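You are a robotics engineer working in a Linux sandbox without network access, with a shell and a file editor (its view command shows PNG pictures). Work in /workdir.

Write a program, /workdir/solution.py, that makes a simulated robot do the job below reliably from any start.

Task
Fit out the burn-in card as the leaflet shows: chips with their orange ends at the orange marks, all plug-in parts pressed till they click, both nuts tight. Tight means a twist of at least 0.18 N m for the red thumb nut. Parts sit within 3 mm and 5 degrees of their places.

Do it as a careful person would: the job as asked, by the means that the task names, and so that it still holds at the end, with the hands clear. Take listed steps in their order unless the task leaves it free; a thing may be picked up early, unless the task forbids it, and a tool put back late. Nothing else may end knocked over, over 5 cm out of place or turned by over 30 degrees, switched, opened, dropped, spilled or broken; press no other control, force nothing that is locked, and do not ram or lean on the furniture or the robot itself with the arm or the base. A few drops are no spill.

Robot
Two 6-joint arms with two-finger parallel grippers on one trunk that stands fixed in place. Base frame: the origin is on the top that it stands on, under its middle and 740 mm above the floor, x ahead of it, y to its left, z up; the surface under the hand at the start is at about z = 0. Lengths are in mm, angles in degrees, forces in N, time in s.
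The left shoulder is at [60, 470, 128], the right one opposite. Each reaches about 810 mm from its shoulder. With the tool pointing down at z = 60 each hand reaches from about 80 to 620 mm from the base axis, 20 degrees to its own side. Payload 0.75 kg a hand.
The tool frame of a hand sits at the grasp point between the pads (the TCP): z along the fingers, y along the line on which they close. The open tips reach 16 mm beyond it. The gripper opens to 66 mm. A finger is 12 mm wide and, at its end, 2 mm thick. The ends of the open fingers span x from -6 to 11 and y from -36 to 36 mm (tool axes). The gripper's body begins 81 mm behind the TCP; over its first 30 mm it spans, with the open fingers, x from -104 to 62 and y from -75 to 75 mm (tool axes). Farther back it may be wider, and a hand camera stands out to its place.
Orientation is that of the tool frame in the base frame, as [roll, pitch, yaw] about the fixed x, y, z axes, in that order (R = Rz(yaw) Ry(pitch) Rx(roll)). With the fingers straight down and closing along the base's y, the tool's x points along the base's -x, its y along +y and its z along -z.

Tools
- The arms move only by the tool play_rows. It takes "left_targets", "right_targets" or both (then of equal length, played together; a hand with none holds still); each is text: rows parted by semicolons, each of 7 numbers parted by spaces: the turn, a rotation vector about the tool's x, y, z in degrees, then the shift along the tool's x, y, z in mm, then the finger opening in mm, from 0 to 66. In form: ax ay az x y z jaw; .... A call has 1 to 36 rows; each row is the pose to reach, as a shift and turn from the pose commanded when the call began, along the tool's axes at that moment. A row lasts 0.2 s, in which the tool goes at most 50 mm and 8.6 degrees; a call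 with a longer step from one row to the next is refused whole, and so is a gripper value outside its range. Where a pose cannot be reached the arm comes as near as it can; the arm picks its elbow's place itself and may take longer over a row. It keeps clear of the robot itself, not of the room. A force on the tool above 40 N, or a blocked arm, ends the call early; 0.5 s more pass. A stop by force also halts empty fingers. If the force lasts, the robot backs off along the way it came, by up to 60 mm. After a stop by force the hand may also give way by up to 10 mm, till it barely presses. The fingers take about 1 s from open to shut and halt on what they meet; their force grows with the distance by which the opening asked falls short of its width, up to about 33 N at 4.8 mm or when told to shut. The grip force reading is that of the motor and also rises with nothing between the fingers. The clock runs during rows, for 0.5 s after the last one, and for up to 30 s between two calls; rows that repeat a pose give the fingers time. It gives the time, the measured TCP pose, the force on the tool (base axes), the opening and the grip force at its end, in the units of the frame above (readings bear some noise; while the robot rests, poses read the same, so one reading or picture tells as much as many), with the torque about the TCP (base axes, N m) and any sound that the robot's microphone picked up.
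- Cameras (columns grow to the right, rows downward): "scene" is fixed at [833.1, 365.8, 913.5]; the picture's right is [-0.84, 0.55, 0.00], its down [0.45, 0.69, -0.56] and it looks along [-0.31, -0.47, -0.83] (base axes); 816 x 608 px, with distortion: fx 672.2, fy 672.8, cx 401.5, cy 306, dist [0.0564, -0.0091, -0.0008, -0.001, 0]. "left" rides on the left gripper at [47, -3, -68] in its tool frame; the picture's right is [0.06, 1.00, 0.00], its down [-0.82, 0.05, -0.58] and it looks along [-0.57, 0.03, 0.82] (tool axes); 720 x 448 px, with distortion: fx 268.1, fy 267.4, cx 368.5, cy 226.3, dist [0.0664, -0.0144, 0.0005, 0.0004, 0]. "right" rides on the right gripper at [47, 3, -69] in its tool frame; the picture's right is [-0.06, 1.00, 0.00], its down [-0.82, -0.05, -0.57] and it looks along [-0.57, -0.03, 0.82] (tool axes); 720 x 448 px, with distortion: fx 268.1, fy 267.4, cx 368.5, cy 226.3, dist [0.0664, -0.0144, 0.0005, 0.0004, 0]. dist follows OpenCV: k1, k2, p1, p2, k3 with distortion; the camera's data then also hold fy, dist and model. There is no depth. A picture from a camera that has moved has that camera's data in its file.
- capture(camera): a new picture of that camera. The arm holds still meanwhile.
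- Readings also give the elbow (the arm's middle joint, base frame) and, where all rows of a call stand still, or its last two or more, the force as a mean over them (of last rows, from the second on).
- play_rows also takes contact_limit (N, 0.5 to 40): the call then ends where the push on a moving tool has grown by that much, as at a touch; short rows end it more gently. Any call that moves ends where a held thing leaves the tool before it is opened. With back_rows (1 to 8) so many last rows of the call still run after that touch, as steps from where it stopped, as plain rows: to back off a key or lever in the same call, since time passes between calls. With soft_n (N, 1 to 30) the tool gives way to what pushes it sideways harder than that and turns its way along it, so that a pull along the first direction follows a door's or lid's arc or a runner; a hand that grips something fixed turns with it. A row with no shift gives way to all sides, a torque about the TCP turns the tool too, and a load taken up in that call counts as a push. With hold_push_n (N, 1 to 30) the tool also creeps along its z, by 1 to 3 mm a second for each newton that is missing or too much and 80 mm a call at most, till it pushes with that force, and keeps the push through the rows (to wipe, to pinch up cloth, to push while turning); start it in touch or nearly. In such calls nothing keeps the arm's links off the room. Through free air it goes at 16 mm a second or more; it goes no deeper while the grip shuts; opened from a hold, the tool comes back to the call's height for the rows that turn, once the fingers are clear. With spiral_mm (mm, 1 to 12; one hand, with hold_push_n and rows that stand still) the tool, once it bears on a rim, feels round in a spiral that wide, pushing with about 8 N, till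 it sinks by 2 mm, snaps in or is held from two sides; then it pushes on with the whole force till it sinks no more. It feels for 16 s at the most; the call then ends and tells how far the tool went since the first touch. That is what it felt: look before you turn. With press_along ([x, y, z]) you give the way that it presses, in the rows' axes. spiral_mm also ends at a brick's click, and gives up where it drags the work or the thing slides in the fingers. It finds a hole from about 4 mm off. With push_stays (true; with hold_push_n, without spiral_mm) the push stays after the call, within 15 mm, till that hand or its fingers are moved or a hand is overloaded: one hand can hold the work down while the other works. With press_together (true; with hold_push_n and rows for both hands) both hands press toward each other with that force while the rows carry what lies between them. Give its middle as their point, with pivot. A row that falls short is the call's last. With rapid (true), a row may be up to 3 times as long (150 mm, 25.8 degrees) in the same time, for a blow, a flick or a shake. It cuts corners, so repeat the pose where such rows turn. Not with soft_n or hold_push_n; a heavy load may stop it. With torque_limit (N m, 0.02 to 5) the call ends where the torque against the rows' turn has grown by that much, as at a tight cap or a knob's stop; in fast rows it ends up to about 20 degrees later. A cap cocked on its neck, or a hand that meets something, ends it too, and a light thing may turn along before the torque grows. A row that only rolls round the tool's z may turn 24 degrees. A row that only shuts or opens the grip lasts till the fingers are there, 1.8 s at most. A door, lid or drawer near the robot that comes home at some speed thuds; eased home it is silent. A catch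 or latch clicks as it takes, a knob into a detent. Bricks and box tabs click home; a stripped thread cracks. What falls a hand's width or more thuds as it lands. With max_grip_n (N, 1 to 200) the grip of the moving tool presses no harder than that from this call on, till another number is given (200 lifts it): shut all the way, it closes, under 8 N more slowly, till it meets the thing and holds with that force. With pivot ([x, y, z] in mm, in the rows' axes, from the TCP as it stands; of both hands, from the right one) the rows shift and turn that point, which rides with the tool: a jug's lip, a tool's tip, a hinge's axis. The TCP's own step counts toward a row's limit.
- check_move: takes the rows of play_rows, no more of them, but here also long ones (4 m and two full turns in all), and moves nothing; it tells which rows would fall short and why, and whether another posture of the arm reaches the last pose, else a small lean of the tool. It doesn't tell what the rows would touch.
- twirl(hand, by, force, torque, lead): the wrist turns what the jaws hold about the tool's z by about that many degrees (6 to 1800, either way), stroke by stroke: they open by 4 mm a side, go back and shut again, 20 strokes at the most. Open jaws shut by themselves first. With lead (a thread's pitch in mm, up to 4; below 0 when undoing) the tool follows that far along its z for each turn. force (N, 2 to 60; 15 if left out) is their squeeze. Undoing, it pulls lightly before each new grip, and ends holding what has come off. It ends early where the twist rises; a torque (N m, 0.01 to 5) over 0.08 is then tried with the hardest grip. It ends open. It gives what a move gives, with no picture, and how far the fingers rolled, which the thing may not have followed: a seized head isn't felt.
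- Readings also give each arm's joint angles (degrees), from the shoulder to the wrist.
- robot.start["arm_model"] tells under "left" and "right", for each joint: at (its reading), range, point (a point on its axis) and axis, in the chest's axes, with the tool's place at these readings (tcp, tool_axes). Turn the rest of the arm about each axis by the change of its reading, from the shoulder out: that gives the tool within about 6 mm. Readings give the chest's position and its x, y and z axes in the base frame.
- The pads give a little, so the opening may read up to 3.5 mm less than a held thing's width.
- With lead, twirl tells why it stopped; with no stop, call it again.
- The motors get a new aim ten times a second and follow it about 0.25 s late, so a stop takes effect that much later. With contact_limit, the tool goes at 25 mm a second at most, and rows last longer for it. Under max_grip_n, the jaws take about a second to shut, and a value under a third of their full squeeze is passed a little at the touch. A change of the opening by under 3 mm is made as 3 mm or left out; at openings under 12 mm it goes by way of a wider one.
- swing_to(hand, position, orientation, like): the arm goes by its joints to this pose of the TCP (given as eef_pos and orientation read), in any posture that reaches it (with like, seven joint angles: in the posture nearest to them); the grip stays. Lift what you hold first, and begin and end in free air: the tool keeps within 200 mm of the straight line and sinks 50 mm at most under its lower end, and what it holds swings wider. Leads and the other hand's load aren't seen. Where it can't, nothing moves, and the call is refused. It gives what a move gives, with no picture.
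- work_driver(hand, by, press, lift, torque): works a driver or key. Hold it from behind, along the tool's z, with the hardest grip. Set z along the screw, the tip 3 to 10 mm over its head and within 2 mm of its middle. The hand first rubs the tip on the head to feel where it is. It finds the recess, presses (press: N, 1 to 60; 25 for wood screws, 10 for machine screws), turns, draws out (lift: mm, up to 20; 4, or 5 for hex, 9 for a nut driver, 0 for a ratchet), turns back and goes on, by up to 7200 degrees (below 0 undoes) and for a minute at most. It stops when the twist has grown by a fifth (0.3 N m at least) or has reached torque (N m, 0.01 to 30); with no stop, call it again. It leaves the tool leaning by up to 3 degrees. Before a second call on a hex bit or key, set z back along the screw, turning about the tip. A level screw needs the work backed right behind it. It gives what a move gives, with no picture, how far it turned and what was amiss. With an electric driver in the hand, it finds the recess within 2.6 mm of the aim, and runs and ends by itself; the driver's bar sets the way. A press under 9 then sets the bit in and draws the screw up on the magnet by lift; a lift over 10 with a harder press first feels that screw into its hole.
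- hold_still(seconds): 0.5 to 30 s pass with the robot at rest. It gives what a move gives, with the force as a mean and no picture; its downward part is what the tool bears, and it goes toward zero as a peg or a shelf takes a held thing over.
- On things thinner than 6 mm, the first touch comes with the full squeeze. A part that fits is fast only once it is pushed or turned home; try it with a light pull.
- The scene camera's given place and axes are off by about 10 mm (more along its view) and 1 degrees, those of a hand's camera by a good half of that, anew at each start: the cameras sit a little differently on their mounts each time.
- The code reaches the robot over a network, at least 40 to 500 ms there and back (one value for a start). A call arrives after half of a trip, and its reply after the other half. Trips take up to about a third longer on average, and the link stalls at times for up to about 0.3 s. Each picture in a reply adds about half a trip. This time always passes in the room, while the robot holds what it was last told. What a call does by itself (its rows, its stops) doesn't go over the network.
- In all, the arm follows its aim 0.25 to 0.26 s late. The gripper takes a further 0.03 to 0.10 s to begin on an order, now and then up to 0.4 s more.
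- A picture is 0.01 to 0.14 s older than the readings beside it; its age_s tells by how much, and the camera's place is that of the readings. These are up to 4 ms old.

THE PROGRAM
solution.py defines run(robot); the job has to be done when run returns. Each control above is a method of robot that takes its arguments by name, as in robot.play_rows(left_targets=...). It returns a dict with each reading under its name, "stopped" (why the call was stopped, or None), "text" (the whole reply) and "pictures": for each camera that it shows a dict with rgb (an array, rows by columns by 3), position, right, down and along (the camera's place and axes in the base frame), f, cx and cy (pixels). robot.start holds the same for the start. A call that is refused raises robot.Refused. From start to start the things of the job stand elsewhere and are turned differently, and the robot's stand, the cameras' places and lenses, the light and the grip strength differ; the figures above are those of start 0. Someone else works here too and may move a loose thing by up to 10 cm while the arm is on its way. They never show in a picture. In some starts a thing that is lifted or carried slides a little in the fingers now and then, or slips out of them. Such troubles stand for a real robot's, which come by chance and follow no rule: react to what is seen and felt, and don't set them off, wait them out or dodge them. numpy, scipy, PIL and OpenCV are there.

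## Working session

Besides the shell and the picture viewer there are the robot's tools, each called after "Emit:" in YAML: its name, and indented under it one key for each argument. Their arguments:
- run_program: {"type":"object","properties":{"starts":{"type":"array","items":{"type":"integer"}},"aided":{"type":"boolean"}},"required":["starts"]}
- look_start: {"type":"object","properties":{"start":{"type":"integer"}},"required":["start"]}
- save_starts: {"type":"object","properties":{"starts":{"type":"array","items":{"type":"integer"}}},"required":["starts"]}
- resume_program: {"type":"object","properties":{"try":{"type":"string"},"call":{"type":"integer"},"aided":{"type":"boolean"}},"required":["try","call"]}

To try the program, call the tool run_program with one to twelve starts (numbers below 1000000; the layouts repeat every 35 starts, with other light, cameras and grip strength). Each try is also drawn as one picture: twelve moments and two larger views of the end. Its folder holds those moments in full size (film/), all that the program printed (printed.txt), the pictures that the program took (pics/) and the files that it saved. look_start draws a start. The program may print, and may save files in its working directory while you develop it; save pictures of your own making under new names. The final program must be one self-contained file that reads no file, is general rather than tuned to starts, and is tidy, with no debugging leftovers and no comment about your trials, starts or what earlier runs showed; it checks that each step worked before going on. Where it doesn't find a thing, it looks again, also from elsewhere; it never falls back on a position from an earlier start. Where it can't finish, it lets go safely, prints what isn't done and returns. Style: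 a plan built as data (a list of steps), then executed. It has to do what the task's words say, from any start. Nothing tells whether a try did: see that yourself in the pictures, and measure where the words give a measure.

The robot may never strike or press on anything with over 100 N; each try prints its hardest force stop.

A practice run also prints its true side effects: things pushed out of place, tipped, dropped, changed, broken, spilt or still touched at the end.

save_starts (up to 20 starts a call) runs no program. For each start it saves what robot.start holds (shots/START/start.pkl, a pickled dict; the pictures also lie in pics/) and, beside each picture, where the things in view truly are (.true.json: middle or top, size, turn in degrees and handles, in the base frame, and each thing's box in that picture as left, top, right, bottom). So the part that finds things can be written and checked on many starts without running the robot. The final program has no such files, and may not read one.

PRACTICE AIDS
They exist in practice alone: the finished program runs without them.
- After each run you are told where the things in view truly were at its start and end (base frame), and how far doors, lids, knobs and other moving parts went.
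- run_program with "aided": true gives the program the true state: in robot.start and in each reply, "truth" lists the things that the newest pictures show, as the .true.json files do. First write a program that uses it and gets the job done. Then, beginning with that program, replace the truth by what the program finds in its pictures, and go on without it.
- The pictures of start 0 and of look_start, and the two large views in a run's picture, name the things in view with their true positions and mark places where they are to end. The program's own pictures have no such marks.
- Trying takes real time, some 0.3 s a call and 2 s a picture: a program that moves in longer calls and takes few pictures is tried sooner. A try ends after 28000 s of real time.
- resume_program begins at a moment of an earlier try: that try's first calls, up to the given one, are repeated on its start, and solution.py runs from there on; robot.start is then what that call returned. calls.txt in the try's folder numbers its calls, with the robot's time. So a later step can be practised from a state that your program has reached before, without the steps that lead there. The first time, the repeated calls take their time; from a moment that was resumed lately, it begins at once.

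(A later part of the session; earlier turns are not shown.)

```bash
cd /workdir && cat src/65_room.py src/70_planner.py src/80_bench.py
```

```text
# ---------------------------------------------------------------- finding the card, the trays and the leaflet

LEAFLET_SIZE = (420., 298.)
LEAFLET_LEAN = shift(0, 0, 4) @ turn(1, -30)
TRAY_SIZES = ((300., 272.), (300., 282.))
TRAY_FLOOR, TRAY_RIM = 8., 11.
GRID_CELL = 4.
GRID = np.stack(np.meshgrid(np.arange(50, 850, GRID_CELL), np.arange(-800, 800, GRID_CELL)), -1)


def colour_lead(view, channel, rivals):
    """By what share one colour channel exceeds the stronger of its rivals."""
    return (view.smooth[..., channel] - view.smooth[..., rivals].max(-1)) / (view.smooth[..., channel] + 15)


def from_above(view, values, z):
    """A picture of values as a plan of the table."""
    return view.sample(view.project(np.dstack([GRID, np.full(GRID.shape[:2], z)])), values.astype(np.float32))


def find_pattern(plan, patches, count, spacing):
    """The poses at which level patches (x, y, length, width, weight) best match a plan."""
    found, half = [], 70
    for yaw in range(-180, 180, 4):
        kernel = np.zeros((2 * half + 1,) * 2, np.float32)
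        for x, y, length, width, weight in patches:
            corners = block(turn(2, yaw) @ shift(x, y, 0), (length, width, 0))[:, :2] / GRID_CELL + half
            cv2.fillConvexPoly(kernel, cv2.convexHull(np.round(16 * corners).astype(np.int32)), weight, shift=4)
        score = cv2.filter2D(plan, -1, kernel, borderType=cv2.BORDER_CONSTANT)
        for _ in range(count):
            _, best, _, cell = cv2.minMaxLoc(score)
            cv2.circle(score, cell, int(spacing / GRID_CELL), -1e9, -1)
            found.append((best, shift(*GRID[cell[::-1]], 0) @ turn(2, yaw)))
    chosen = []
    for _, pose in sorted(found, key=lambda item: -item[0]):
        if len(chosen) < count and all(apart(pose, other)[0] > spacing for other in chosen):
            chosen.append(pose)
    return chosen


def best_fit(views, model, starts, spread, radii, enough, **options):
    """Fits from one start after the other, till one is good enough."""
    best = None
    for start in starts:
        fit = fit_edges(views, model, start, spread, radii, **options)
        best = fit if best is None or fit.hits > best.hits else best
        if best.share >= enough and best.hits > 40:
            break
    return best


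def steps_around(length, reach=(1, 1, 1)):
    """The steps to the neighbours in a grid, shortest first."""
    return length * np.array(sorted(itertools.product(*(range(-n, n + 1) for n in reach)), key=np.linalg.norm), float)


def level(pose, z=0.):
    return shift(pose[0, 3], pose[1, 3], z) @ turn(2, heading(pose[:3, 0]))


def find_card(view):
    """Fits the card in a picture of the whole table, or gives None."""
    greenness = np.clip(colour_lead(view, 1, [0]) / .12, 0, 1) * (colour_lead(view, 2, [1]) < .03) - .2
    patches = [(0, 0, 225, 304, -.5), (0, 0, *BOARD_SIZE, 1.)] + [(*socket[:4], -.5) for socket in SOCKETS.values()]
    roughs = find_pattern(from_above(view, greenness, BOARD_Z), patches, 4, 20)
    starts = [shift(step) @ rough @ turn(2, flip) for rough in roughs for step in steps_around(12, (2, 2, 0)) for flip in (0, 180)]
    fit = best_fit([view], card_edges, starts, [20, 20, 20, 1, 1, 4], (10, 6, 4, 3, 2), .75)
    return fit if fit.share > .55 and fit.hits > 80 else None


def find_trays(view):
    """Pose and size of each tray."""
    trays = []
    blueness = np.clip(colour_lead(view, 2, [0]) / .2, 0, 1) - .5
    for rough in find_pattern(from_above(view, blueness, TRAY_RIM), [(0, 0, 350, 325, -3.), (0, 0, 300, 275, 1.)], 2, 280):
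        options = []
        for size, yaw in itertools.product(TRAY_SIZES, (0, 90)):
            edges = Edges.join([e for _, _, e in rectangle(0, 0, TRAY_RIM, *size, [25] * 4, (-1, 0, 1))])
            fit = fit_edges([view], lambda eye: edges, rough @ turn(2, yaw), [20, 20, 2, .1, .1, 4], (12, 8, 4, 3, 2))
            options.append((fit.hits, level(fit.pose), size))
        hits, pose, size = max(options, key=lambda option: option[0])
        if hits > 25:
            trays.append((pose, size))
    return trays


def find_table(view, card):
    """The outline of the table top: that of the bare patches which lie around the card."""
    bare = cv2.morphologyEx((from_above(view, view.likeness("table"), 0) > 50).astype(np.uint8), cv2.MORPH_OPEN, np.ones((5, 5)))
    count, patches = cv2.connectedComponents(bare)
    near = np.linalg.norm(GRID - card[:2, 3], axis=-1) < 330
    points = GRID[np.isin(patches, [k for k in range(1, count) if (patches[near] == k).any()])]
    return cv2.convexHull(points.astype(np.float32))


def leaflet_edges(_):
    """The sheet's rim, and that of its picture from above."""
    pieces = []
    for (left, right, low, high), count, tint in (((-210, 210, 0, 298), 16, (0, 0, 0)), ((52.5, 149, 11, 79), 8, (-.33,) * 3)):
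        a, b, c, d = (0, left, low), (0, right, low), (0, right, high), (0, left, high)
        pieces += [Edges.line(*side, count, tint) for side in ((a, b, -Z), (b, c, Y), (c, d, Z), (d, a, -Y))]
    return Edges.join(pieces).moved(LEAFLET_LEAN)


def find_leaflet(view):
    """The pose of the leaflet's foot, found by the two dark green pictures on its bottom row, or None."""
    paleness = np.log(view.smooth.min(2) + 15) - np.clip(colour_lead(view, 1, [0]) / .2, 0, 1)
    paleness = cv2.GaussianBlur(paleness, (0, 0), 1.5)
    dark = [(0, y, z) for y in (62, 100, 139) for z in (18, 32)] + [(0, -138, 38), (0, -95, 25), (0, -65, 42)]
    pale = [(0, y, z) for y in (-185, -25, 25, 175) for z in (20, 65)] + [(0, -135, 14), (0, -65, 80)]
    best = []
    for yaw in range(-24, 25, 4):
        x, y = (v.ravel() for v in np.meshgrid(np.arange(100, 400, 6), np.arange(-350, 350, 6)))
        poses = shift(np.column_stack([x, y, 0 * x])) @ turn(2, yaw)
        inked, blank = (np.sort(view.sample(view.project(carry(poses @ LEAFLET_LEAN, p)), paleness)) for p in (dark, pale))
        score = blank[:, :6].mean(1) - inked[:, -6:].mean(1)
        best += [(score[k], poses[k]) for k in np.argsort(-score)[:5]]
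    starts = [pose for _, pose in sorted(best, key=lambda item: -item[0])]
    fit = best_fit([view], leaflet_edges, starts, [10, 10, 5, .6, .6, 4], (8, 5, 3, 2), .7)
    return level(fit.pose) if fit.hits > 40 else None


def leaflet_solids(foot):
    width, length = LEAFLET_SIZE
    return [block(foot @ LEAFLET_LEAN @ shift(0, 0, s), (6, width + 6, 12)) for s in np.arange(5, length + 5, 10)]


def tray_solids(pose, size):
    rims = [block(pose @ shift(outward * (np.array([*size, 0]) / 2 - 2.5) + TRAY_RIM / 2 * Z),
                  np.where(outward, 5, (*size, TRAY_RIM))) for outward in (X, -X, Y, -Y)]
    return rims + [block(pose @ shift(0, 0, TRAY_FLOOR / 2), (*size, TRAY_FLOOR))]


def card_solids(card):
    blocks = [(0, 0, *CARD_SIZE)] + [(x, y, 8, 8, STUD_TOP) for x, y in STUDS.values()]
    blocks += [(x, y, length, width, BOARD_Z + height) for x, y, length, width, height in SOCKETS.values()]
    blocks += [(17, y, 28, 12, BOARD_Z + 10) for y in (-120, 120)]  # capacitors
    return [block(card @ shift(x, y, top / 2), (length, width, top)) for x, y, length, width, top in blocks]


# ---------------------------------------------------------------- choosing hands and grasps

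HOVER = 42.  # how high over a part the hand stops to look
GAPE = 10.  # how much wider than a part the fingers open
REGRASP_COST = 1.
PAD = np.array([(x, 0, z) for z in range(-20, 17) for x in range(-16, 17)
                if -1.5 - .36 * (16.5 - z) < x < 8.3 + .2 * (16.5 - z)])


def upward(pose):
    """That axis of a pose which points up most."""
    axis = np.abs(pose[2, :3]).argmax()
    return pose[:3, axis] * np.sign(pose[2, axis])


@dataclass
class Grasps:
    """Ways to hold a part: poses of the tool in the part's frame, the widths held, and how poor each hold is."""
    poses: np.ndarray
    widths: np.ndarray
    flaws: np.ndarray

    @staticmethod
    @functools.cache
    def of(kind):
        """A round part is held on the axis about which the wrist rolls, others by the middle of the fingertips."""
        poses, widths, flaws = [], [], []
        step, tip = (5, TIP * Z) if kind.sides > 4 else (15, TIP)
        sideways = (0,) if kind.sides > 4 else range(-60, 61, 15) if kind is BAR else (-3, 0, 3)
        for axis in kind.closings:
            across, along = np.delete(np.eye(3), axis, 0)
            face = kind.size * (1, max(np.tan(np.pi / kind.sides), .4), 1) / 2 + 1e-6
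            for way, angle, u, v in itertools.product((1, -1), range(0, 360, step), sideways, (-3, 0, 2, 6)):
                closing = way * np.eye(3)[axis]
                pose = frame(np.cross(closing, along), closing, along, u * across + v * along) @ turn(1, angle) @ shift(-tip)
                pad = carry(pose, PAD)
                pad = pad[(np.abs(pad) < face).all(1)]
                if len(pad) >= 35 and (np.abs(carry(pose, HAND_BODY)) > kind.size / 2 + 12).any(1).all():
                    poses.append(pose)
                    widths.append(kind.size[axis])
                    flaws.append(.6 * (1 - ramp(len(pad), 35, 170)) + .04 * np.linalg.norm(pad.mean(0)[:2]))
        return Grasps(np.array(poses), np.array(widths), np.array(flaws))


def hold_costs(arm, space, poses, grasps, lean_cost, among=True):
    """How awkward each grasp is at each pose of a part; infinite where the arm cannot take it."""
    ups = np.array([upward(pose) for pose in poses])
    costs = np.full((len(poses), len(grasps.poses)), np.inf)
    closing, pointing = (np.einsum("pi,pij,gj->pg", ups, poses[:, :3, :3], grasps.poses[:, :3, axis]) for axis in (1, 2))
    for width in np.unique(grasps.widths):
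        which, how = np.nonzero((np.abs(closing) < .2) & (pointing < -.45) & (grasps.widths == width) & among)
        tools = poses[which] @ grasps.poses[how]
        q = arm.model.joints(tools)
        which, how, tools, q = (column[within_limits(q, 2)] for column in (which, how, tools, q))
        above = arm.model.joints(shift(HOVER * ups[which]) @ tools)
        good = within_limits(above, 2) & (np.abs(q - above).max(1) < 40)
        which, how, q, above = which[good], how[good], q[good], above[good]
        frames, fingers = arm.model.frames(q), finger_points(min(width + GAPE, OPEN), width)
        room = space.clearance(frames, fingers, 2)
        strain = (ramp(np.minimum(q[:, 2], above[:, 2]), 45, 20) ** 2 + ramp(np.minimum(q[:, 4], above[:, 4]), 30, 8)
                  + .5 * ramp(np.abs(q[:, 3]), 60, 150) + .2 * ramp(np.abs(q[:, 5]), 90, 170))
        lean, slant = (np.degrees(np.arccos(np.clip(-frames[-1][:, 2, :3] @ way, -1, 1))) for way in (Z, unit(Z - .58 * X)))
        cramped = space.above(carry(frames[-1], fingers), 5) < -3
        awkward = .4 * cramped + .6 * strain + lean_cost * (lean / 45) ** 2 + .1 * (slant / 45) ** 2
        costs[which, how] = np.where(room > 0, awkward, np.inf)
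    return costs + grasps.flaws / 2


def resting_poses(kind, spots, lying):
    """The poses in which a part may be set down at each spot: upright, and on its broad sides if `lying`."""
    rests = [np.eye(4)] + [turn(0, 90 * way) for way in (1, -1) if lying]
    yaws = np.arange(0, 180, 5) if kind is BAR else np.arange(0, 360, 30)
    ways = kind.set_on((turn(2, yaws)[:, None] @ rests).reshape(-1, 4, 4), 0)
    return (shift(spots)[:, None] @ ways).reshape(-1, 4, 4)


@dataclass
class Move:
    """One carry of a part: the grasp in its frame, and the pose that it is brought to."""
    arm: Arm
    grasp: np.ndarray
    width: float
    place: np.ndarray
    final: bool
    cost: float


def plan_move(arms, space, part, goals, places, lean_cost):
    """The first carry of the cheapest series that brings a part to one of the goals, or None.

    The part may be set down at `places` on its way, to be taken anew by the same hand or the other.
    """
    kind, grasps = part.kind, Grasps.of(part.kind)
    count = len(grasps.poses)

    def costs(poses, leaning=.25, among=np.ones(2 * count, bool)):
        return np.hstack([hold_costs(arm, space, poses, grasps, leaning, among[k * count:][:count])
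                          for k, arm in enumerate(arms)]).astype(np.float32)

    def move(state, place, final, cost):
        twin = kind.equals[starts[:, state].argmin()]
        return Move(arms[state // count], twin @ grasps.poses[state % count], grasps.widths[state % count],
                    place @ inv(twin), final, cost)

    starts, ends = costs(part.pose @ kind.equals), costs(goals, lean_cost)
    first, last = starts.min(0), ends.min(0)
    state = (first + last).argmin()
    best = move(state, goals[ends[:, state].argmin()], True, (first + last)[state])
    useful = np.isfinite(first) | np.isfinite(last)
    handy = np.tile(grasps.flaws < np.median(grasps.flaws), 2)
    table = np.full((len(places), 2 * count), np.inf, np.float32)
    for regrasps, among in ((1, useful), (3, handy & ~useful)):
        if not len(places) or best.cost <= first.min() + last.min() + min(regrasps, 2) * REGRASP_COST + .6:
            break
        table = np.minimum(table, np.vstack([costs(some, among=among) for some in np.split(places, range(36, len(places), 36))]))
        onward = last
        for _ in range(regrasps):
            onward = table + (table + np.minimum(last, onward.reshape(-1, 2 * count).min(0))).min(1, keepdims=True) + REGRASP_COST
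        totals = first + onward
        place, state = np.unravel_index(totals.argmin(), totals.shape)
        if totals[place, state] < best.cost:
            best = move(state, places[place], False, totals[place, state])
    return best if np.isfinite(best.cost) else None


# ---------------------------------------------------------------- the workplace

PARKED = {"left": np.array([25, -20, 95, 0, 100, 0.]), "right": np.array([-25, -20, 95, 0, 100, 0.])}


class Bench:
    """The robot and all that it knows about its table. The card's pose anchors the frame of every measurement."""

    def __init__(self, robot):
        self.robot = robot
        self.arms = {side: Arm(robot, side) for side in ("left", "right")}
        self.card = self.leaflet = self.table = self.scene_pose = self.active = None
        self.trays, self.parts, self.fixtures = [], [], []
        self.lost = []  # where parts have gone missing
        self.done = set()  # names of steps

    def space(self, without=None):
        solids = card_solids(self.card) + leaflet_solids(self.leaflet) + self.fixtures
        solids += [solid for tray in self.trays for solid in tray_solids(*tray)]
        solids += [part.solid() for part in self.parts if part is not without]
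        ring = carry(turn(2, np.arange(0, 360, 30)), [X])[:, 0]
        bases = [arm.model.base()[:3, 3] * (1, 1, 0) + radius * ring + top * Z
                 for arm in self.arms.values() for radius, top in ((104, 25), (78, 170))]
        return Space(solids, bases)

    def places(self, part, lying=None):
        """Poses in which a part can be set down for a new grasp: on flat ground, with room around it."""
        kind, (x, y), space = part.kind, self.card[:2, 3], self.space(part)
        if lying is None:
            lying = not kind.squat or (part.pose[2, 2] < -.5 and not kind.flips)
        room, count, spacing = (20, 300, 15) if kind is BAR else (kind.size[:2].max() / 2 + 13, 20, 70)
        poses = resting_poses(kind, space.open_spots((x - 220, y - 400), (x + 120, y + 400), room, count, spacing), lying)
        poses = poses[space.above(carry(poses, kind.rims.only(slice(None, None, 3)).points), 9) > -9.5]
        return (poses[:100, None] @ kind.equals[:2]).reshape(-1, 4, 4) if kind is BAR else poses

    def forget(self, part):
        """Notes that a part is no longer where it was."""
        self.parts.remove(part)
        self.done.discard(part.site)
        self.lost.append(part.pose[:3, 3])

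    def clear_view(self):
        """Lifts both hands off the table's middle before anything on it is known."""
        for arm in self.arms.values():
            arm.aim = arm.q - 8 * SHOULDER
            arm.regain_aim()
            arm.travel(PARKED[arm.side], Space([block(shift(250, 0, 100), (300, 700, 200))]))

    def scene(self):
        view = View(self.robot.capture(camera="scene")["pictures"]["scene"])
        view.pose = view.pose if self.scene_pose is None else self.scene_pose
        return view

    def take_bearings(self):
        view = self.scene()
        fit = find_card(view)
        if fit is None:
            raise Mishap("the card is not to be seen")
        sight = fit.pose[:3, 3] - view.eye
        self.card = level(shift(-sight * fit.pose[2, 3] / sight[2]) @ fit.pose)
        view.pose = self.scene_pose = self.card @ inv(fit.pose) @ view.pose
        self.leaflet, self.trays, self.table = find_leaflet(view), find_trays(view), find_table(view, self.card)
        if self.leaflet is None:
            raise Mishap("the leaflet is not to be seen")

    def use(self, side):
        """Gives one arm the table to itself, or parks both."""
        for arm in self.arms.values():
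            if arm.side != side and np.abs(arm.q - PARKED[arm.side]).max() > 5:
                arm.travel(PARKED[arm.side], self.space())
        self.active = self.arms.get(side)
        return self.active

    def learn_fingers(self, arm, view):
        """Finds where the camera sits on the hand."""
        edges = finger_edges(view.opening)
        bare = view.unmasked(arm.model.mount())
        starts = shift(steps_around(6) if not arm.model.finger_sights else np.zeros((1, 3)))
        radii = (3, 2) if arm.model.finger_sights else (16, 10, 6, 4, 3, 2)
        fit = best_fit([bare], lambda eye: edges, starts, [6, 6, 6, .6, .6, .6], radii, .9, least=6., prior=np.eye(4))
        if fit.hits >= 48:
            arm.model.add_fingers(bare, fit)
            arm.place_view(view)

    def learn_card(self, arm, view):
        """Improves an arm's calibration by a picture of the card. Gives the fit, or None where it is poor."""
        known = len(arm.model.card_sights)
        turns = steps_around(3, (3, 3, 0) if known < 2 else (1, 1, 0) if known < 6 else (0, 0, 0))
        starts = [view.pose @ twist([0, 0, 0, *step]) @ inv(view.pose) @ self.card for step in turns]
        radii, spread = ((14, 10, 6, 4, 3, 2, 2), [30, 30, 30, 6, 6, 6]) if known < 6 else ((5, 3, 2, 2), [4, 4, 4, 1, 1, 1])
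        fit = best_fit([view], card_edges, starts, spread, radii, .8)
        if fit.share < .65 or fit.hits < 60:
            return None
        arm.model.add_card(view.q, view, fit, self.card)
        arm.place_view(view)
        return fit

    def calibrate(self, side, count=9):
        """Shows the card to a hand's camera from postures that differ as much as they can."""
        arm, space = self.use(side), self.space()
        target = carry(self.card, (0, 40 * np.sign(arm.shoulder[1]), BOARD_Z))
        visited = []
        while len(arm.model.card_sights) < count:
            if len(visited) > 2 * count:
                raise Mishap(f"the {side} camera does not make out the card")
            settled = len(arm.model.card_sights) >= 3
            options = [arm.viewpoints(target, distance, (0, 15, 30, 45), space, 25 if settled else 55)
                       for distance in (200, 260, 330)]
            q, sights = (np.vstack(column) for column in zip(*options))
            novelty = np.min([np.linalg.norm((q - old) * (2, 2, 1, 1, 1, .4), axis=1) for old in visited], 0) if visited else 0
            visited.append(q[np.argmax(novelty * (.3 + settled) - 60 * sights[:, 2] - .15 * np.abs(q - arm.q).max(1))])
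            arm.travel(visited[-1], space, OPEN if len(visited) % 3 else 30., 20 if settled else 45)
            view = arm.capture()
            self.learn_fingers(arm, view)
            self.learn_card(arm, view)

    def ground(self, point, kind):
        """How a part may rest near a point: as pairs of a tilt and the height of its lowest corner."""
        ways = [(np.eye(4), 0.)]
        for pose, size in self.trays:
            local = carry(inv(pose), point)[:2]
            beyond = np.abs(local) - np.array(size) / 2
            ways[0] = (np.eye(4), TRAY_FLOOR) if beyond.max() < 0 else ways[0]
            axis = int(beyond.argmax())
            if abs(beyond.max() + 2) < .6 * kind.size[0] + 4:
                hinge = np.cross(Z, pose[:3, axis] * np.sign(local[axis]))
                ways += [(twist([0, 0, 0, *hinge * angle]), height) for angle, height in ((-6, TRAY_FLOOR), (17, 0), (25, 0))]
        return ways

    def on_table(self, point):
        """Whether a loose part is to be expected at a point: not on the leaflet, an arm's base or the card."""
        card, leaflet = np.abs(carry(inv(self.card), point)), carry(inv(self.leaflet), point)
        return (cv2.pointPolygonTest(self.table, tuple(point[:2]), True) > -5 and (card[0] > 95 or card[1] > 135)
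                and not (leaflet[0] < 0 and abs(leaflet[1]) < 210)
                and all(np.linalg.norm((point - arm.model.base()[:3, 3])[:2]) > 95 for arm in self.arms.values()))

    def unobstructed(self, view, part=None):
        """A picture without the card, the leaflet and the known parts; or without those that may hide or mimic one part."""
        solids = [card_solids(self.card)[0], np.vstack(leaflet_solids(self.leaflet))]
        if part is None:
            return view.without(solids + [other.solid() for other in self.parts])
        solids = solids[not self.on_table(part.pose[:3, 3]):]
        distance = np.linalg.norm(part.pose[:3, 3] - view.eye)
        return view.without(solids + [other.solid() for other in self.parts if other is not part and (
            other.kind.colour == part.kind.colour or np.linalg.norm(other.pose[:3, 3] - view.eye) < distance)])

    def missing(self):
        """How many parts of each kind are neither in sight nor in a hand."""
        known = [part.kind for part in self.parts] + [arm.part.kind for arm in self.arms.values() if arm.part]
        return {kind: kind.count - known.count(kind) for kind in KINDS if known.count(kind) < kind.count}

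    def at_rest(self, kind, pose):
        """A measured pose, set level on the table or a tray if it nearly is so."""
        up, floor = upward(pose), self.ground(pose[:3, 3], kind)[0][1]
        if kind.flips and pose[2, 2] < -.5:
            pose = pose @ turn(0, 180)
        lowest = kind.solid(pose)[:, 2].min()
        if up[2] < np.cos(np.radians(4)) or kind is BAR:
            return shift(0, 0, max(0, -lowest)) @ pose
        pose = nudge(pose, [0, 0, 0, *np.degrees(np.cross(up, Z))])
        return kind.set_on(pose, floor) if lowest < floor + 2.5 else pose
```

```bash
cd /workdir && cat src/82_looking.py src/85_handling.py
```

```text
# ---------------------------------------------------------------- looking for parts

LABEL_CONTRAST = .04
SHARP = .7  # pixels a millimetre that it takes to tell a plain face from a labelled one


def look_at(bench, target, distance, rate):
    """Takes a picture of a point, along the line of sight that `rate` likes best among the free ones."""
    space, options = bench.space(), []
    for arm, farther in itertools.product(bench.arms.values(), (0, 50, 120)):
        q, sights = arm.viewpoints(target, distance + farther, (0, 15, 30, 45, 55), space, 16)
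        if len(q):
            hidden = space.above(target - sights[:, None] * np.arange(35, distance, 8)[:, None], 0) < 0
            scores = rate(sights) - hidden - np.abs(q - arm.q).max(1) / 700 - farther / 200 - .2 * (arm is not bench.active)
            options.append((scores.max(), arm, q[scores.argmax()]))
    if not options:
        raise Mishap("no hand can bring its camera there")
    _, arm, q = max(options, key=lambda option: option[0])
    bench.use(arm.side).travel(q, space, OPEN)
    return arm.capture()


def recognise(bench, views):
    """Adds the missing parts that the pictures show."""
    if BAR in bench.missing():
        score, pose = find_bar([bench.unobstructed(view) for view in views], bench.on_table)
        bench.parts += [Part(BAR, pose)] if score > .5 else []
    wanted = {kind: count for kind, count in bench.missing().items() if kind is not BAR}
    bench.parts += find_parts([bench.unobstructed(view) for view in views], wanted, bench.ground, bench.on_table)


def survey(bench):
    """Looks over both trays, quarter by quarter."""
    for tray, _ in sorted(bench.trays, key=lambda tray: tray[0][1, 3]):
        for x, y in ((-70, -70), (80, -70), (80, 70), (-70, 70)):
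            towards = unit(-tray[:3, :2] @ (x, y) / 250 - Z)
            yield look_at(bench, carry(tray, (x, y, 10)), 250, lambda sights: 3 * sights @ towards)


def strange_spots(bench):
    """Points at which the scene camera sees the colour of a missing part, likeliest first."""
    bench.use(None)
    view = bench.unobstructed(bench.scene())
    colours = dict.fromkeys("orange" if kind is CHIP else kind.colour for kind in bench.missing())
    found = [[point for point in seeds(view, colour, 1.5 if colour == "orange" else 4) if bench.on_table(point)]
             for colour in colours]
    return [point for rank in itertools.zip_longest(*found) for point in rank if point is not None]


def search(bench):
    """Looks about till no part is missing: where one was lost, and then wherever the scene camera sees its colour."""
    looked = []
    for targets in (lambda: bench.lost, lambda: strange_spots(bench)[:8]):
        for target in targets() if bench.missing() else []:
            if bench.missing() and all(np.linalg.norm(target - old) > 50 for old in looked):
                looked.append(target)
                recognise(bench, [look_at(bench, target * (1, 1, 0) + 15 * Z, 220, lambda sights: -2 * sights[:, 2])])
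    bench.lost = []


def measure(bench, part, view, spread=(1.5, 1.5, 1, .5, .5, 2)):
    """The pose of a known part by one picture, or None where it is not there."""
    views = [bench.unobstructed(view, part)]
    fits = [fit_part(views, part.kind, part.pose, spread, (8, 5, 3, 2)),
            fit_edges(views, part.kind.edges, part.pose, spread, (4, 3, 2, 2), least=4.)]
    fit = max(fits, key=lambda fit: fit.hits)
    LOG.append(dict(tag="measure", kind=part.kind.name, was=part.pose, pose=fit.pose, hits=[(f.hits, f.seen) for f in fits], agree=agreement(views, part.kind, fit.pose)))
    return fit.pose if fit.share > .45 and agreement(views, part.kind, fit.pose) > .42 else None


def check_neighbours(bench, view, part):
    """Forgets those other loose parts that a picture should show well and does not."""
    for other in [other for other in bench.parts if other is not part and not other.site and other.kind is not BAR]:
        shown = match(bench.unobstructed(view, other), other.kind, other.pose[None])[1][0]
        if shown > .8 and np.linalg.norm(other.pose[:3, 3] - view.eye) < 230:
            if measure(bench, other, view, (3, 3, 2, 1, 1, 4)) is None and identify([view], other.kind, other.pose[:3, 3], bench.ground)[0] < .5:
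                bench.forget(other)


def sight_part(bench, part, view):
    """The pose of a part by a new picture, in which its neighbours have to be where they were, too."""
    check_neighbours(bench, view, part)
    seen = measure(bench, part, view)
    if seen is None:
        bench.forget(part)
    if bench.lost:
        raise Mishap("a part is not where it was")
    return seen


def inspect_bar(bench, part):
    """Looks down on both ends of the bar."""
    ends = carry(part.pose, [(x, 0, 0) for x in (-100, 100)])
    views = [bench.unobstructed(look_at(bench, end, 170, lambda sights: -4 * sights[:, 2]), part) for end in ends]
    poses = part.pose @ shift(np.arange(-30, 31, 2.)[:, None] * X)
    start = poses[sum(score * shown for score, shown in (match(view, BAR, poses) for view in views)).argmax()]
    fit = max((fit_part(views, BAR, pose, [4, 4, 3, 1, 1, 2], (10, 6, 4, 2)) for pose in (part.pose, start)), key=lambda fit: fit.hits)
    LOG.append(dict(tag="bar", was=part.pose, pose=fit.pose, hits=(fit.hits, fit.seen)))
    if fit.share < .45 or agreement(views, BAR, fit.pose) < .42:
        bench.forget(part)
        raise Mishap("the clamp bar is not where it was")
    part.pose, part.oriented = bench.at_rest(BAR, fit.pose), True


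def inspect(bench, part):
    """Looks at a part from close by, and from more sides till it is clear which face is its top."""
    kind, views = part.kind, []
    if kind is BAR:
        return inspect_bar(bench, part)
    tops = np.array(list({tuple(np.round(way[:3, 2])): way for way in kind.lookalikes}.values()))
    sharpness, contrast = np.zeros((2, len(tops)))
    for _ in range(6):
        normals = (part.pose @ tops)[:, :3, 2]
        unseen = normals[(sharpness < SHARP) & (normals[:, 2] > -.7) & bool(kind.label) & (not part.oriented)]

        def rate(sights):
            stale = sum(ramp(sights @ unit(part.pose[:3, 3] - old.eye), .8, 1) for old in views)
            return ramp(-sights @ unseen.T, .25, .65).sum(1) - (1 if views else 4) * np.abs(sights[:, 2] + .83) - stale

        views.append(look_at(bench, part.pose[:3, 3], 135, rate))
        bare = [bench.unobstructed(view, part) for view in views]
        part.pose = fit_part(bare, kind, part.pose, [4, 4, 2, 3, 3, 6], (8, 5, 3, 2)).pose if len(views) == 1 else part.pose
        if len(views) == 1 and not part.oriented:
            score, pose = identify(bare, kind, part.pose[:3, 3], bench.ground)
            part.pose = pose if score > agreement(bare, kind, part.pose) + .03 else part.pose
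        part.pose = fit_part(bare, kind, part.pose, [3, 3, 2, 3, 3, 4]).pose
        seen = sight_part(bench, part, views[-1])
        if kind.label and not part.oriented:
            for k, top in enumerate(tops):
                sharp, stands_out = label_contrast(bare[-1], kind, seen @ top)
                sharpness[k], contrast[k] = (sharp, stands_out) if sharp > sharpness[k] else (sharpness[k], contrast[k])
            clear, hidden = sharpness >= SHARP, (part.pose @ tops)[:, 2, 2] < -.7
            labelled = clear & (contrast > LABEL_CONTRAST)
            LOG.append(dict(tag="label", kind=kind.name, sharpness=sharpness.copy(), contrast=contrast.copy()))
            if labelled.any():
                part.pose = part.pose @ tops[np.argmax(contrast * labelled)]
            elif hidden.any() and (clear | hidden).all():
                part.pose = part.pose @ tops[hidden.argmax()]
            else:
                continue
            part.pose, part.oriented = fit_part(bare, kind, part.pose, [2, 2, 2, 2, 2, 2], (3, 2)).pose, True
        if len(views) > 1 or upward(part.pose)[2] > np.cos(np.radians(4)):
            part.pose, part.oriented = bench.at_rest(kind, part.pose), True
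            return
    raise Mishap(f"the top of the {kind.name} is not to be made out")


# ---------------------------------------------------------------- picking up and setting down


def centred(hold, grasp):
    """A part's pose in the hand once the pads have squared and centred it, given the grasp that was meant."""
    slide = offset(inv(grasp), hold)
    return nudge(inv(grasp), slide * (1, 0, 1, 0, 1, 0))


def close_in(arm, tool, point=TIP, tolerance=.25):
    """Takes a point of the tool down the last millimetres to a pose. Gives how far it has stayed above it."""
    arm.trim(tool, point, tolerance)
    return arm.lower(carry(tool, point)[2], point)


def pick(bench, part, move):
    """Takes a part, aiming by a last look at it."""
    arm, up = bench.use(move.arm.side), upward(part.pose)
    arm.travel(arm.model.joints(shift(HOVER * up) @ part.pose @ move.grasp), bench.space(), OPEN)
    seen = sight_part(bench, part, arm.capture())
    tool = seen @ move.grasp
    depth = (part.kind.solid(seen) @ up).max() - (carry(tool, finger_points(0)) @ up).min()
    arm.glide(shift(min(depth + 5, HOVER) * up) @ tool, jaw=move.width + GAPE)
    arm.trim(shift(min(depth + 3, HOVER) * up) @ tool, TIP, 1.)
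    if depth > 8:
        arm.glide(shift(3 * up) @ tool, 8, free=False)
    if (carry(arm.tool, TIP) - carry(tool, TIP)) @ up > min(depth, 8) + 8 or close_in(arm, tool, tolerance=.7) > 2.5:
        part.oriented = False
        raise Mishap(f"the fingers met something beside the {part.kind.name}")
    arm.grip(0)
    if not -5 < arm.width - move.width < 2.5:
        arm.grip(max(arm.width, move.width) + GAPE)
        part.oriented = False
        raise Mishap(f"the fingers did not close on the {part.kind.name} as they should")
    arm.part, arm.held_width = part, move.width
    arm.grasped = arm.hold = centred(inv(arm.tool) @ seen, move.grasp)
    bench.parts.remove(part)
    if part.kind is BAR and 12 < seen[2, 3] < 30 and not bench.fixtures:
        bench.fixtures.append(BAR.solid(shift(0, 0, -BAR.size[2]) @ seen))  # its supports
    arm.glide(shift(HOVER * up) @ tool)


def sight_hold(arm, view):
    """Measures how the part sits between the fingers. It is taken to have slid only where that fits clearly better."""
    kind, tool = arm.part.kind, arm.tool
    if arm.width < arm.held_width - 5:
        raise Mishap(f"the {kind.name} has slipped out of the fingers")
    view, axes = view.unmasked(view.pose), np.kron(np.eye(2), tool[:3, :3])

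    def fit(hold, spread):
        return fit_edges([view], kind.edges, tool @ hold, axes @ np.diag(spread) ** 2 @ axes.T, (4, 3, 2, 2), least=4.)

    slides = [(x, 0, z, 0, angle, 0) for x, z, angle in steps_around(1, (4, 4, 5)) * (2.5, 2.5, 1.5 if kind is BAR else 5)]
    holds = nudge(arm.grasped, np.array(slides))
    likeliest = np.argsort(-match(view, kind, tool @ holds)[0])[:8]
    held = fit(arm.grasped, [.7, .5, .7, .5, .6, .5])
    slid = max((fit(hold, [2, .5, 2, .5, 4, .5]) for hold in [arm.grasped, *holds[likeliest]]), key=lambda fit: fit.hits)
    LOG.append(dict(tag="hold", kind=kind.name, was=arm.grasped, hold=inv(tool) @ held.pose, slid=inv(tool) @ slid.pose, tool=tool, hits=[(f.hits, f.seen) for f in (held, slid)]))
    if slid.hits > 1.2 * held.hits + 3 and slid.share > .45:
        arm.grasped = arm.hold = inv(tool) @ slid.pose
    else:
        arm.hold = inv(tool) @ held.pose if held.share > .35 else arm.grasped


def sight_card(bench, arm, view):
    """Where the card stands by a picture from close by, in the arm's own reckoning."""
    solids = [part.solid() for part in bench.parts] + ([arm.part.kind.solid(arm.tool @ arm.hold)] if arm.part else [])
    fit = fit_edges([view.without(solids)], card_edges, bench.card, [1.5, 1.5, 1.5, .3, .3, .3], (7, 5, 3, 2, 2))
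    LOG.append(dict(tag="cardfit", pose=fit.pose, hits=fit.hits, seen=fit.seen))
    return fit.pose if fit.share > .4 and fit.hits > 15 else bench.card


def foot_of(arm):
    """The middle of the held part's lower face, in the tool's frame."""
    pose = arm.tool @ arm.hold
    up = upward(pose)
    return carry(inv(arm.tool), pose[:3, 3] - up * (np.abs(up @ pose[:3, :3]) @ arm.part.kind.size) / 2)


def bring(bench, arm, place, height):
    """Carries the held part to some height over a place, and looks at it there."""
    arm.travel(arm.model.joints(shift(0, 0, height) @ place @ inv(arm.hold)), bench.space())
    view = arm.capture()
    sight_hold(arm, view)
    return view


def let_go(bench, arm, pose):
    """Opens the fingers and lifts the hand off the part, which is left at that pose."""
    part = arm.part
    arm.relax()
    arm.grip(arm.held_width + GAPE - 2)
    arm.part, part.pose = None, pose
    bench.parts.append(part)
    arm.rise(HOVER - 5, 8)
    return part


def set_down(bench, arm, place):
    """Stands the held part on the table or a tray."""
    bring(bench, arm, place, HOVER)
    tool, foot = place @ inv(arm.hold), foot_of(arm)
    arm.glide(shift(0, 0, 7) @ tool, free=False)
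    left = close_in(arm, shift(0, 0, -4) @ tool, foot, 1.5)
    LOG.append(dict(tag="down", error=offset(tool, arm.tool), left=left))
    if left > 10:
        raise Mishap(f"something lies where the {arm.part.kind.name} was to be set down")
    pose = shift(offset(tool, arm.tool)[:3] * (1, 1, 0)) @ place
    return let_go(bench, arm, pose)


def put_aside(bench, arm):
    """Sets the held part down wherever the hand can do so most easily."""
    part = arm.part
    sight_hold(arm, arm.capture())
    part.pose = arm.tool @ arm.hold
    places = bench.places(part, lying=part.kind is not BAR)
    grasp = Grasps(inv(arm.hold)[None], np.array([arm.held_width]), np.zeros(1))
    costs = hold_costs(arm, bench.space(), places, grasp, .25)[:, 0] + apart(part.pose, places)[0] / 400
    for place in places[np.argsort(costs)[:np.isfinite(costs).sum()]][:1]:
        return set_down(bench, arm, place)
    raise Mishap(f"there is nowhere to set the {part.kind.name} down")


def make_room(bench, part):
    """Moves the nearest loose neighbour of a part away from it."""
    others = [other for other in bench.parts if other is not part and not other.site and other.kind is not BAR]
    for other in sorted(others, key=lambda other: apart(other.pose, part.pose)[0])[:2]:
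        inspect(bench, other)
        places = bench.places(other)
        places = places[apart(part.pose, places)[0] > 120]
        move = plan_move(list(bench.arms.values()), bench.space(other), other, places, [], .25)
        if move:
            pick(bench, other, move)
            return set_down(bench, move.arm, move.place)
    raise Mishap(f"no hand can get at the {part.kind.name}")


def fetch(bench, kind, seat, lean_cost=1.):
    """Brings a loose part into a hand in a grasp that suits a seat. Gives the arm, and the seat as that grasp turns it."""
    loose = [part for part in bench.parts if part.kind is kind and not part.site]
    if not loose:
        raise Mishap(f"the {kind.name} is not to be found")
    loose.sort(key=lambda part: (not part.oriented, apart(part.pose, bench.card @ seat)[0]))
    goals = bench.card @ shift(0, 0, 2) @ seat @ kind.equals
    for part in loose:
        for _ in range(6):
            inspect(bench, part)
            move = plan_move(list(bench.arms.values()), bench.space(part), part, goals, bench.places(part), lean_cost)
            LOG.append(dict(tag="move", kind=kind.name, pose=part.pose, move=move and (move.arm.side, move.grasp, move.width, move.place, move.final, move.cost)))
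            if move is None:
                break
            pick(bench, part, move)
            if move.final:
                return move.arm, shift(0, 0, -2) @ inv(bench.card) @ move.place
            set_down(bench, move.arm, move.place)
    make_room(bench, loose[0])
    raise Mishap(f"the {kind.name} was hemmed in")
```

```bash
cd /workdir && cat src/87_fitting.py src/90_plan.py dev/spy.py dev/full.py
```

```text
# ---------------------------------------------------------------- fitting parts to the card

GAP = 3.5  # how far over the rim or the stud a part is lined up
PUSHES = (8, 14, 19, 23, 27, 30)


def line_up(bench, arm, seat, height):
    """Holds the part at some height over its seat on the card. Gives the tool's pose for the seat itself."""
    view = arm.capture()
    for _ in range(4):
        sight_hold(arm, view)
        tool, foot = sight_card(bench, arm, view) @ seat @ inv(arm.hold), foot_of(arm)
        goal = shift(0, 0, height) @ tool
        error = offset(arm.tool @ shift(foot), goal @ shift(foot))
        LOG.append(dict(tag="line", error=error))
        if np.linalg.norm(error[:2]) < 3 and -3 < error[2] < 1.5 and np.linalg.norm(error[3:]) < 2:
            return tool
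        if error[2] > -8:
            arm.glide(shift(0, 0, 12) @ goal)
        arm.glide(goal, 8)
        view = arm.capture()
    raise Mishap(f"the {arm.part.kind.name} does not line up with its place")


def hover(bench, arm, seat, height):
    """Carries the held part to well above its seat."""
    arm.travel(arm.model.joints(bench.card @ shift(0, 0, height + 20) @ seat @ inv(arm.hold)), bench.space())


def press_home(arm, tool, point):
    """Presses harder and harder, till a click is heard or the tool strays. Tells whether it clicked."""
    contact = arm.tool
    for force in PUSHES:
        if "snap" in arm.heard:
            break
        arm.press(contact, force, point)
        strayed = carry(arm.tool, point) - carry(contact, point)
        LOG.append(dict(tag="press", force=force, strayed=strayed, read=arm.force, left=carry(arm.tool, point) - carry(tool, point), heard=arm.heard))
        if np.linalg.norm(strayed[:2]) > 4 or strayed[2] < -10:
            break
    return "snap" in arm.heard


def plug_in(bench, step):
    """Sets a part into its socket and presses it till it clicks."""
    arm, seat = fetch(bench, step.kind, step.seat)
    rim = BOARD_Z + SOCKETS[step.name][4] - step.kind.solid(seat)[:, 2].min()
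    hover(bench, arm, seat, rim)
    arm.heard = ""
    for along, across in ((0, 0), (0, 0), (1.5, 0), (-1.5, 0), (0, 1.5), (0, -1.5)):
        tool, foot = line_up(bench, arm, seat, rim + GAP), foot_of(arm)
        sideways = unit(tool[:3, 1] * (1, 1, 0))
        tool = shift(across * sideways + along * np.cross(sideways, Z)) @ tool
        arm.trim(shift(0, 0, rim - 1) @ tool, foot)
        left = arm.lower(carry(tool, foot)[2] + rim - 4, foot)
        LOG.append(dict(tag="touch", left=left + rim - 4, rim=rim, error=offset(tool @ shift(foot), arm.tool @ shift(foot))))
        if press_home(arm, tool, foot):
            let_go(bench, arm, bench.card @ seat).site = step.name
            return
        arm.relax()
        arm.rise(rim + 14, 6)
    raise Mishap(f"the {step.kind.name} does not click into {step.name}")


def misplacement(bench, arm, part, seat):
    """How far and by what angle a picture shows a part off its seat, or None where it does not show it."""
    view = arm.capture()
    card = sight_card(bench, arm, view)
    part.pose = card @ inv(bench.card) @ part.pose
    seen = measure(bench, part, view, (1.5, 1.5, .7, .5, .5, 2))
    part.pose = bench.card @ inv(card) @ (part.pose if seen is None else seen)
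    LOG.append(dict(tag="off", error=None if seen is None else offset(card @ seat, seen)))
    return None if seen is None else apart(card @ seat, seen)


def confirm(bench, arm, part, step, seat):
    """Takes a part that has just been let go as fitted, if it is seen to sit right."""
    off = misplacement(bench, arm, part, seat)
    if off is None or off[0] > 2 or off[1] > 3:
        part.oriented = False
        raise Mishap(f"the {part.kind.name} does not sit right")
    part.site = step.name


def lay_on(bench, step):
    """Lays a heat sink on its chip."""
    arm, seat = fetch(bench, step.kind, step.seat)
    hover(bench, arm, seat, GAP)
    tool, foot = line_up(bench, arm, seat, GAP + 1), foot_of(arm)
    arm.trim(tool, foot)
    left = arm.lower(carry(tool, foot)[2] - 3, foot) - 3
    LOG.append(dict(tag="touch", left=left, rim=0, error=offset(tool @ shift(foot), arm.tool @ shift(foot))))
    if left > 3:
        raise Mishap(f"the {step.kind.name} does not come down on its chip")
    confirm(bench, arm, let_go(bench, arm, bench.card @ seat), step, seat)


def slip_over(bench, step):
    """Lowers the clamp bar over both studs onto the heat sinks."""
    arm, seat = fetch(bench, step.kind, step.seat)
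    tips = STUD_TOP - BAR.solid(seat)[:, 2].min()
    hover(bench, arm, seat, tips)
    for along, across in ((0, 0), (0, 0), (1.5, 0), (-1.5, 0), (0, 1.2), (0, -1.2), (3, 0), (-3, 0)):
        tool, foot = line_up(bench, arm, seat, tips + GAP + 1), foot_of(arm)
        tool = shift((bench.card @ seat)[:3, :2] @ (along, across)) @ tool
        arm.trim(shift(0, 0, tips) @ tool, foot, turning=2.)
        bench.scene()
        left = arm.lower(carry(tool, foot)[2] + tips - 6, foot)
        sight_hold(arm, arm.capture())
        tilt = np.degrees(np.arcsin((arm.tool @ arm.hold)[2, 0]))
        LOG.append(dict(tag="touch", left=left, rim=tips, tilt=tilt, error=offset(tool @ shift(foot), arm.tool @ shift(foot))))
        if left < 2.5 and abs(tilt) < 1.2:
            arm.glide(shift(0, 0, -3) @ tool, 4, free=False)
            LOG.append(dict(tag="touch", left=0, rim=tips, error=offset(tool @ shift(foot), arm.tool @ shift(foot))))
            if (carry(arm.tool, foot) - carry(tool, foot))[2] < 3:
                return confirm(bench, arm, let_go(bench, arm, bench.card @ seat), step, seat)
        arm.glide(shift(0, 0, tips + 16) @ tool, 6, free=False)
    raise Mishap("the clamp bar does not go over the studs")


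def screw_on(bench, step):
    """Starts a thumb nut on its stud, runs it down and tightens it."""
    tips = STUD_TOP - NUT.solid(step.seat)[:, 2].min()
    arm, start = fetch(bench, step.kind, shift(0, 0, tips) @ step.seat, lean_cost=15.)
    hover(bench, arm, start, GAP)
    tool, foot = line_up(bench, arm, start, GAP), foot_of(arm)
    arm.trim(tool, foot)
    left = arm.lower(carry(tool, foot)[2] - 4, foot) - 4
    trace("nut touch", left, offset(tool @ shift(foot), arm.tool @ shift(foot)), arm.q)
    checkpoint(bench, step.name + "_on")
    for _ in range(6):
        arm.read(bench.robot.twirl(hand=arm.side, by=1800, force=15, torque=.3, lead=1.25))
        trace("twirled", offset(tool @ shift(foot), arm.tool @ shift(foot)), arm.width)
        arm.jaw = arm.width
        arm.capture()
        if arm.stopped or "tight" in arm.text or "rose" in arm.text:
            break
    arm.lose_aim()
    part = arm.part
    arm.part, part.pose, part.site = None, bench.card @ step.seat, step.name
    bench.parts.append(part)
    arm.rise(30)
    trace("nut", misplacement(bench, arm, part, step.seat))


# ---------------------------------------------------------------- the plan

TRIES = 8  # for each step


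@dataclass(eq=False)
class Step:
    """One line of the plan. `seat` is the pose of the fitted part in the card's frame."""
    name: str
    action: callable
    kind: Kind = None
    seat: np.ndarray = None

    def __str__(self):
        return f"{self.kind.name} at {self.name}" if self.kind else self.name


def fitting(name, action, kind, place, foot, yaw=0):
    """The step that fits a part, with its foot that high over the board."""
    return Step(name, action, kind, shift(*place[:2], BOARD_Z + foot + kind.size[2] / 2) @ turn(2, yaw))


def find_bearings(bench, _):
    bench.clear_view()
    bench.take_bearings()


def calibrate(bench, step):
    bench.calibrate(step.name.split()[1])


def find_all(bench, _):
    recognise(bench, list(survey(bench)))
    search(bench)


PLAN = [
    Step("find the card", find_bearings),
    Step("calibrate left arm", calibrate),
    Step("calibrate right arm", calibrate),
    Step("find the parts", find_all),
    *[fitting(name, plug_in, CHIP, SOCKETS[name], .5) for name in ("U1", "U2", "U3", "U4")],
    *[fitting(f"the top of {name}", lay_on, SINK, SOCKETS[name], 15.5) for name in ("U1", "U2", "U3", "U4")],
    fitting("the studs", slip_over, BAR, np.mean(list(STUDS.values()), 0), 43.5, yaw=90),
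    *[fitting(name, screw_on, NUT, place, 53.5) for name, place in STUDS.items()],
    *[fitting(name, plug_in, kind, SOCKETS[name], 3.2, yaw) for name, kind, yaw in (
        ("R1", YELLOW_LOAD, 0), ("R2", RED_LOAD, 0), ("R3", WHITE_LOAD, 0), ("R4", BLUE_LOAD, 0),
        ("F1", FUSE, 90), ("F2", FUSE, 90), ("K1", RELAY, 90), ("J1", PLUG, 0), ("J2", PLUG, 0))],
]


def recover(bench):
    """Gets the hands empty and into free air, and looks for whatever is missing."""
    arm = bench.active
    if arm is None:
        return
    if arm.part:
        arm.relax()
        arm.grip(0)
        if arm.width < arm.held_width - 5:
            bench.lost.append((arm.tool @ arm.hold)[:3, 3])
            arm.part = None
    if carry(arm.tool, TIP)[2] < STUD_TOP + 20:
        arm.rise(HOVER, 8)
    if arm.part:
        put_aside(bench, arm)
    if bench.missing() and "find the parts" in bench.done:
        search(bench)


def run(robot):
    bench, mishaps, troubled = Bench(robot), collections.Counter(), False
    while undone := [step for step in PLAN if step.name not in bench.done]:
        step = undone[0]
        try:
            if troubled:
                recover(bench)
            troubled = False
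            step.action(bench, step)
            bench.done.add(step.name)
        except (Mishap, robot.Refused) as mishap:
            print(f"{step}: {mishap}")
            mishaps[step], troubled = mishaps[step] + 1, True
            if mishaps[step] >= TRIES:
                break
    bench.use(None)


# ================================================================ DEV
import os, pickle, sys, time, traceback
np.set_printoptions(precision=1, suppress=True, linewidth=200)
TRACE = open("trace.txt", "w", buffering=1)
def trace(*a): print("%d %.0fs" % (SPY.n, SPY.t), *a, file=TRACE)
class Log:
    def __init__(s, name): s.f = open(name, "wb")
    def append(s, d):
        d.setdefault("n", SPY.n); pickle.dump(d, s.f); s.f.flush(); t = d.get("tag")
        ln = lambda T: np.degrees(np.arccos(np.clip(-T[2, 2], -1, 1)))
        if t == "move":
            m = d["move"]; trace("move", d["kind"], d["pose"][:3, 3], "z", d["pose"][:3, 2], *(("NONE",) if m is None else (m[0], "w%d" % m[2], carry(m[1], TIP), "%.0f>%.0f c%.1f" % (ln(d["pose"] @ m[1]), ln(m[3] @ m[1]), m[5]), "final" if m[4] else m[3][:3, 3])))
        elif t == "hold": trace("  hold", offset(d["was"], d["hold"]), offset(d["was"], d["slid"]), d["hits"])
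        elif t == "cardfit": trace("  card", offset(BENCH[0].card, d["pose"]), d["hits"], d["seen"])
        elif t in ("line", "touch", "press", "down", "off", "label", "note"): trace("  " + t, *["%s=%s" % (k, round(v, 1) if isinstance(v, float) else np.round(v * 100) if k == "contrast" else v) for k, v in d.items() if k not in ("tag", "n")])
class Spy:
    n = t = 0; truth = None
    def attach(s, robot):
        s.r = robot; s.start = robot.start; s.Refused = robot.Refused; s.truth = robot.start.get("truth")
    def __getattr__(s, name):
        def call(**k):
            s.n += 1
            r = getattr(s.r, name)(**k)
            s.truth = r.get("truth", s.truth); s.t = r.get("time", s.t)
            extra = [l for l in r["text"].split("\n") if l and not l.startswith(("left", "right", "time", "chest", "truth", "stops so far"))] if name != "capture" else []
            if extra: trace("TEXT", name, extra)
            if r.get("stopped"): trace("STOP", name, r["stopped"])
            return r
        return call
SPY = Spy(); LOG = Log("log.pkl"); CALLS = Log("calls.pkl")
_play = Arm.play
def spy_play(self, aims, jaw=None, rest=0):
    q0 = self.q.copy()
    try: return _play(self, aims, jaw, rest)
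    finally: CALLS.append(dict(side=self.side, q0=q0, q=self.q.copy(), aims=np.array(aims), force=self.force, width=self.width, extra=sys._getframe(1).f_code.co_name + "<" + sys._getframe(2).f_code.co_name + "<" + sys._getframe(3).f_code.co_name, tool=self.tool))
Arm.play = spy_play
def keep(tag, view, **more):
    LOG.append(dict(tag=tag, jpg=cv2.imencode(".jpg", view.rgb, [cv2.IMWRITE_JPEG_QUALITY, 98, cv2.IMWRITE_JPEG_SAMPLING_FACTOR, cv2.IMWRITE_JPEG_SAMPLING_FACTOR_444])[1], pose=view.pose.copy(), free=cv2.imencode(".png", view.free)[1], focal=view.focal, centre=view.centre, dist=view.dist, **more))
_cap = Arm.capture
def spy_cap(self):
    q0 = self.q.copy(); v = _cap(self)
    keep("view", v, side=self.side, q=self.q.copy(), q0=q0, tool=self.tool, opening=v.opening, who=sys._getframe(1).f_code.co_name, who2=sys._getframe(2).f_code.co_name,
         parts=[(p.kind.name, p.pose.copy(), p.site) for p in BENCH[0].parts], held=self.part and (self.part.kind.name, self.grasped), truth=SPY.truth)
    return v
Arm.capture = spy_cap
_scene = Bench.scene
def spy_scene(b):
    v = _scene(b); keep("scene", v, who=sys._getframe(1).f_code.co_name, parts=[(p.kind.name, p.pose.copy(), p.site) for p in b.parts], truth=SPY.truth); return v
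Bench.scene = spy_scene
BENCH = []
_bear = Bench.take_bearings
def spy_bear(b):
    _bear(b); LOG.append(dict(tag="room", card=b.card, leaflet=b.leaflet, trays=b.trays, table=b.table, scene=b.scene_pose, fixtures=b.fixtures, truth=SPY.truth))
Bench.take_bearings = spy_bear
def state(b):
    part = lambda p: p and (p.kind.name, p.pose, p.oriented, p.site)
    return dict(n=SPY.n, parts=[part(p) for p in b.parts], active=b.active and b.active.side, bench={k: v for k, v in vars(b).items() if k not in ("robot", "arms", "parts", "active")},
                arms={s: dict(part=part(a.part), model=vars(a.model), rest={k: v for k, v in vars(a).items() if k not in ("robot", "part", "model")}) for s, a in b.arms.items()})
def restore(s, robot):
    K = {k.name: k for k in KINDS}; part = lambda p: p and Part(K[p[0]], *p[1:])
    b = Bench.__new__(Bench); vars(b).update(s["bench"], robot=robot, parts=[part(p) for p in s["parts"]], arms={})
    for side, d in s["arms"].items():
        a = b.arms[side] = Arm.__new__(Arm); a.model = Calibration.__new__(Calibration); vars(a.model).update(d["model"]); vars(a).update(d["rest"], robot=robot, part=part(d["part"]))
    b.active = b.arms.get(s["active"]); return b
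STATES = open("states.pkl", "wb")
def checkpoint(b, name): pickle.dump((name, state(b)), STATES); STATES.flush(); trace("==", name)
def records(path):
    with open(path, "rb") as f:
        while True:
            try: yield pickle.load(f)
            except EOFError: return
def begin(robot):
    SPY.attach(robot)
    if os.path.exists("/workdir/resume.txt") and robot.start["time"] > 0:
        name, n = open("/workdir/resume.txt").read().split()
        s = [s for _, s in records(f"/workdir/runs/{name}/states.pkl") if s["n"] == int(n)][-1]; b = restore(s, SPY); SPY.n = s["n"]
        LOG.append(dict(tag="room", card=b.card, leaflet=b.leaflet, trays=b.trays, table=b.table, scene=b.scene_pose, truth=None))
    else: b = Bench(SPY)
    BENCH.append(b); return b
SKIP = ()
def run(robot):
    t0 = time.time(); bench, mishaps, troubled, failed = begin(robot), collections.Counter(), False, []
    try:
        while undone := [step for step in PLAN if step.name not in bench.done and step not in failed and step.name not in SKIP]:
            step = undone[0]
            try:
                if troubled: checkpoint(bench, "recover"); recover(bench)
                troubled = False
                checkpoint(bench, str(step))
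                step.action(bench, step)
                bench.done.add(step.name)
            except (Mishap, robot.Refused) as mishap:
                print(SPY.n, step.name[-6:], str(mishap)[:70]); trace("MISHAP", mishap)
                mishaps[step], troubled = mishaps[step] + 1, True
                if mishaps[step] >= 4: failed.append(step)
                if len(failed) > 3: break
        bench.use(None)
    except Exception:
        traceback.print_exc(file=TRACE); print(traceback.format_exc()[-300:])
    checkpoint(bench, "end"); print("FAILED" if failed else "ok", [s.name for s in failed], "calls", SPY.n, "sim %d real %d cpu %d" % (SPY.t, time.time() - t0, time.process_time()))
```

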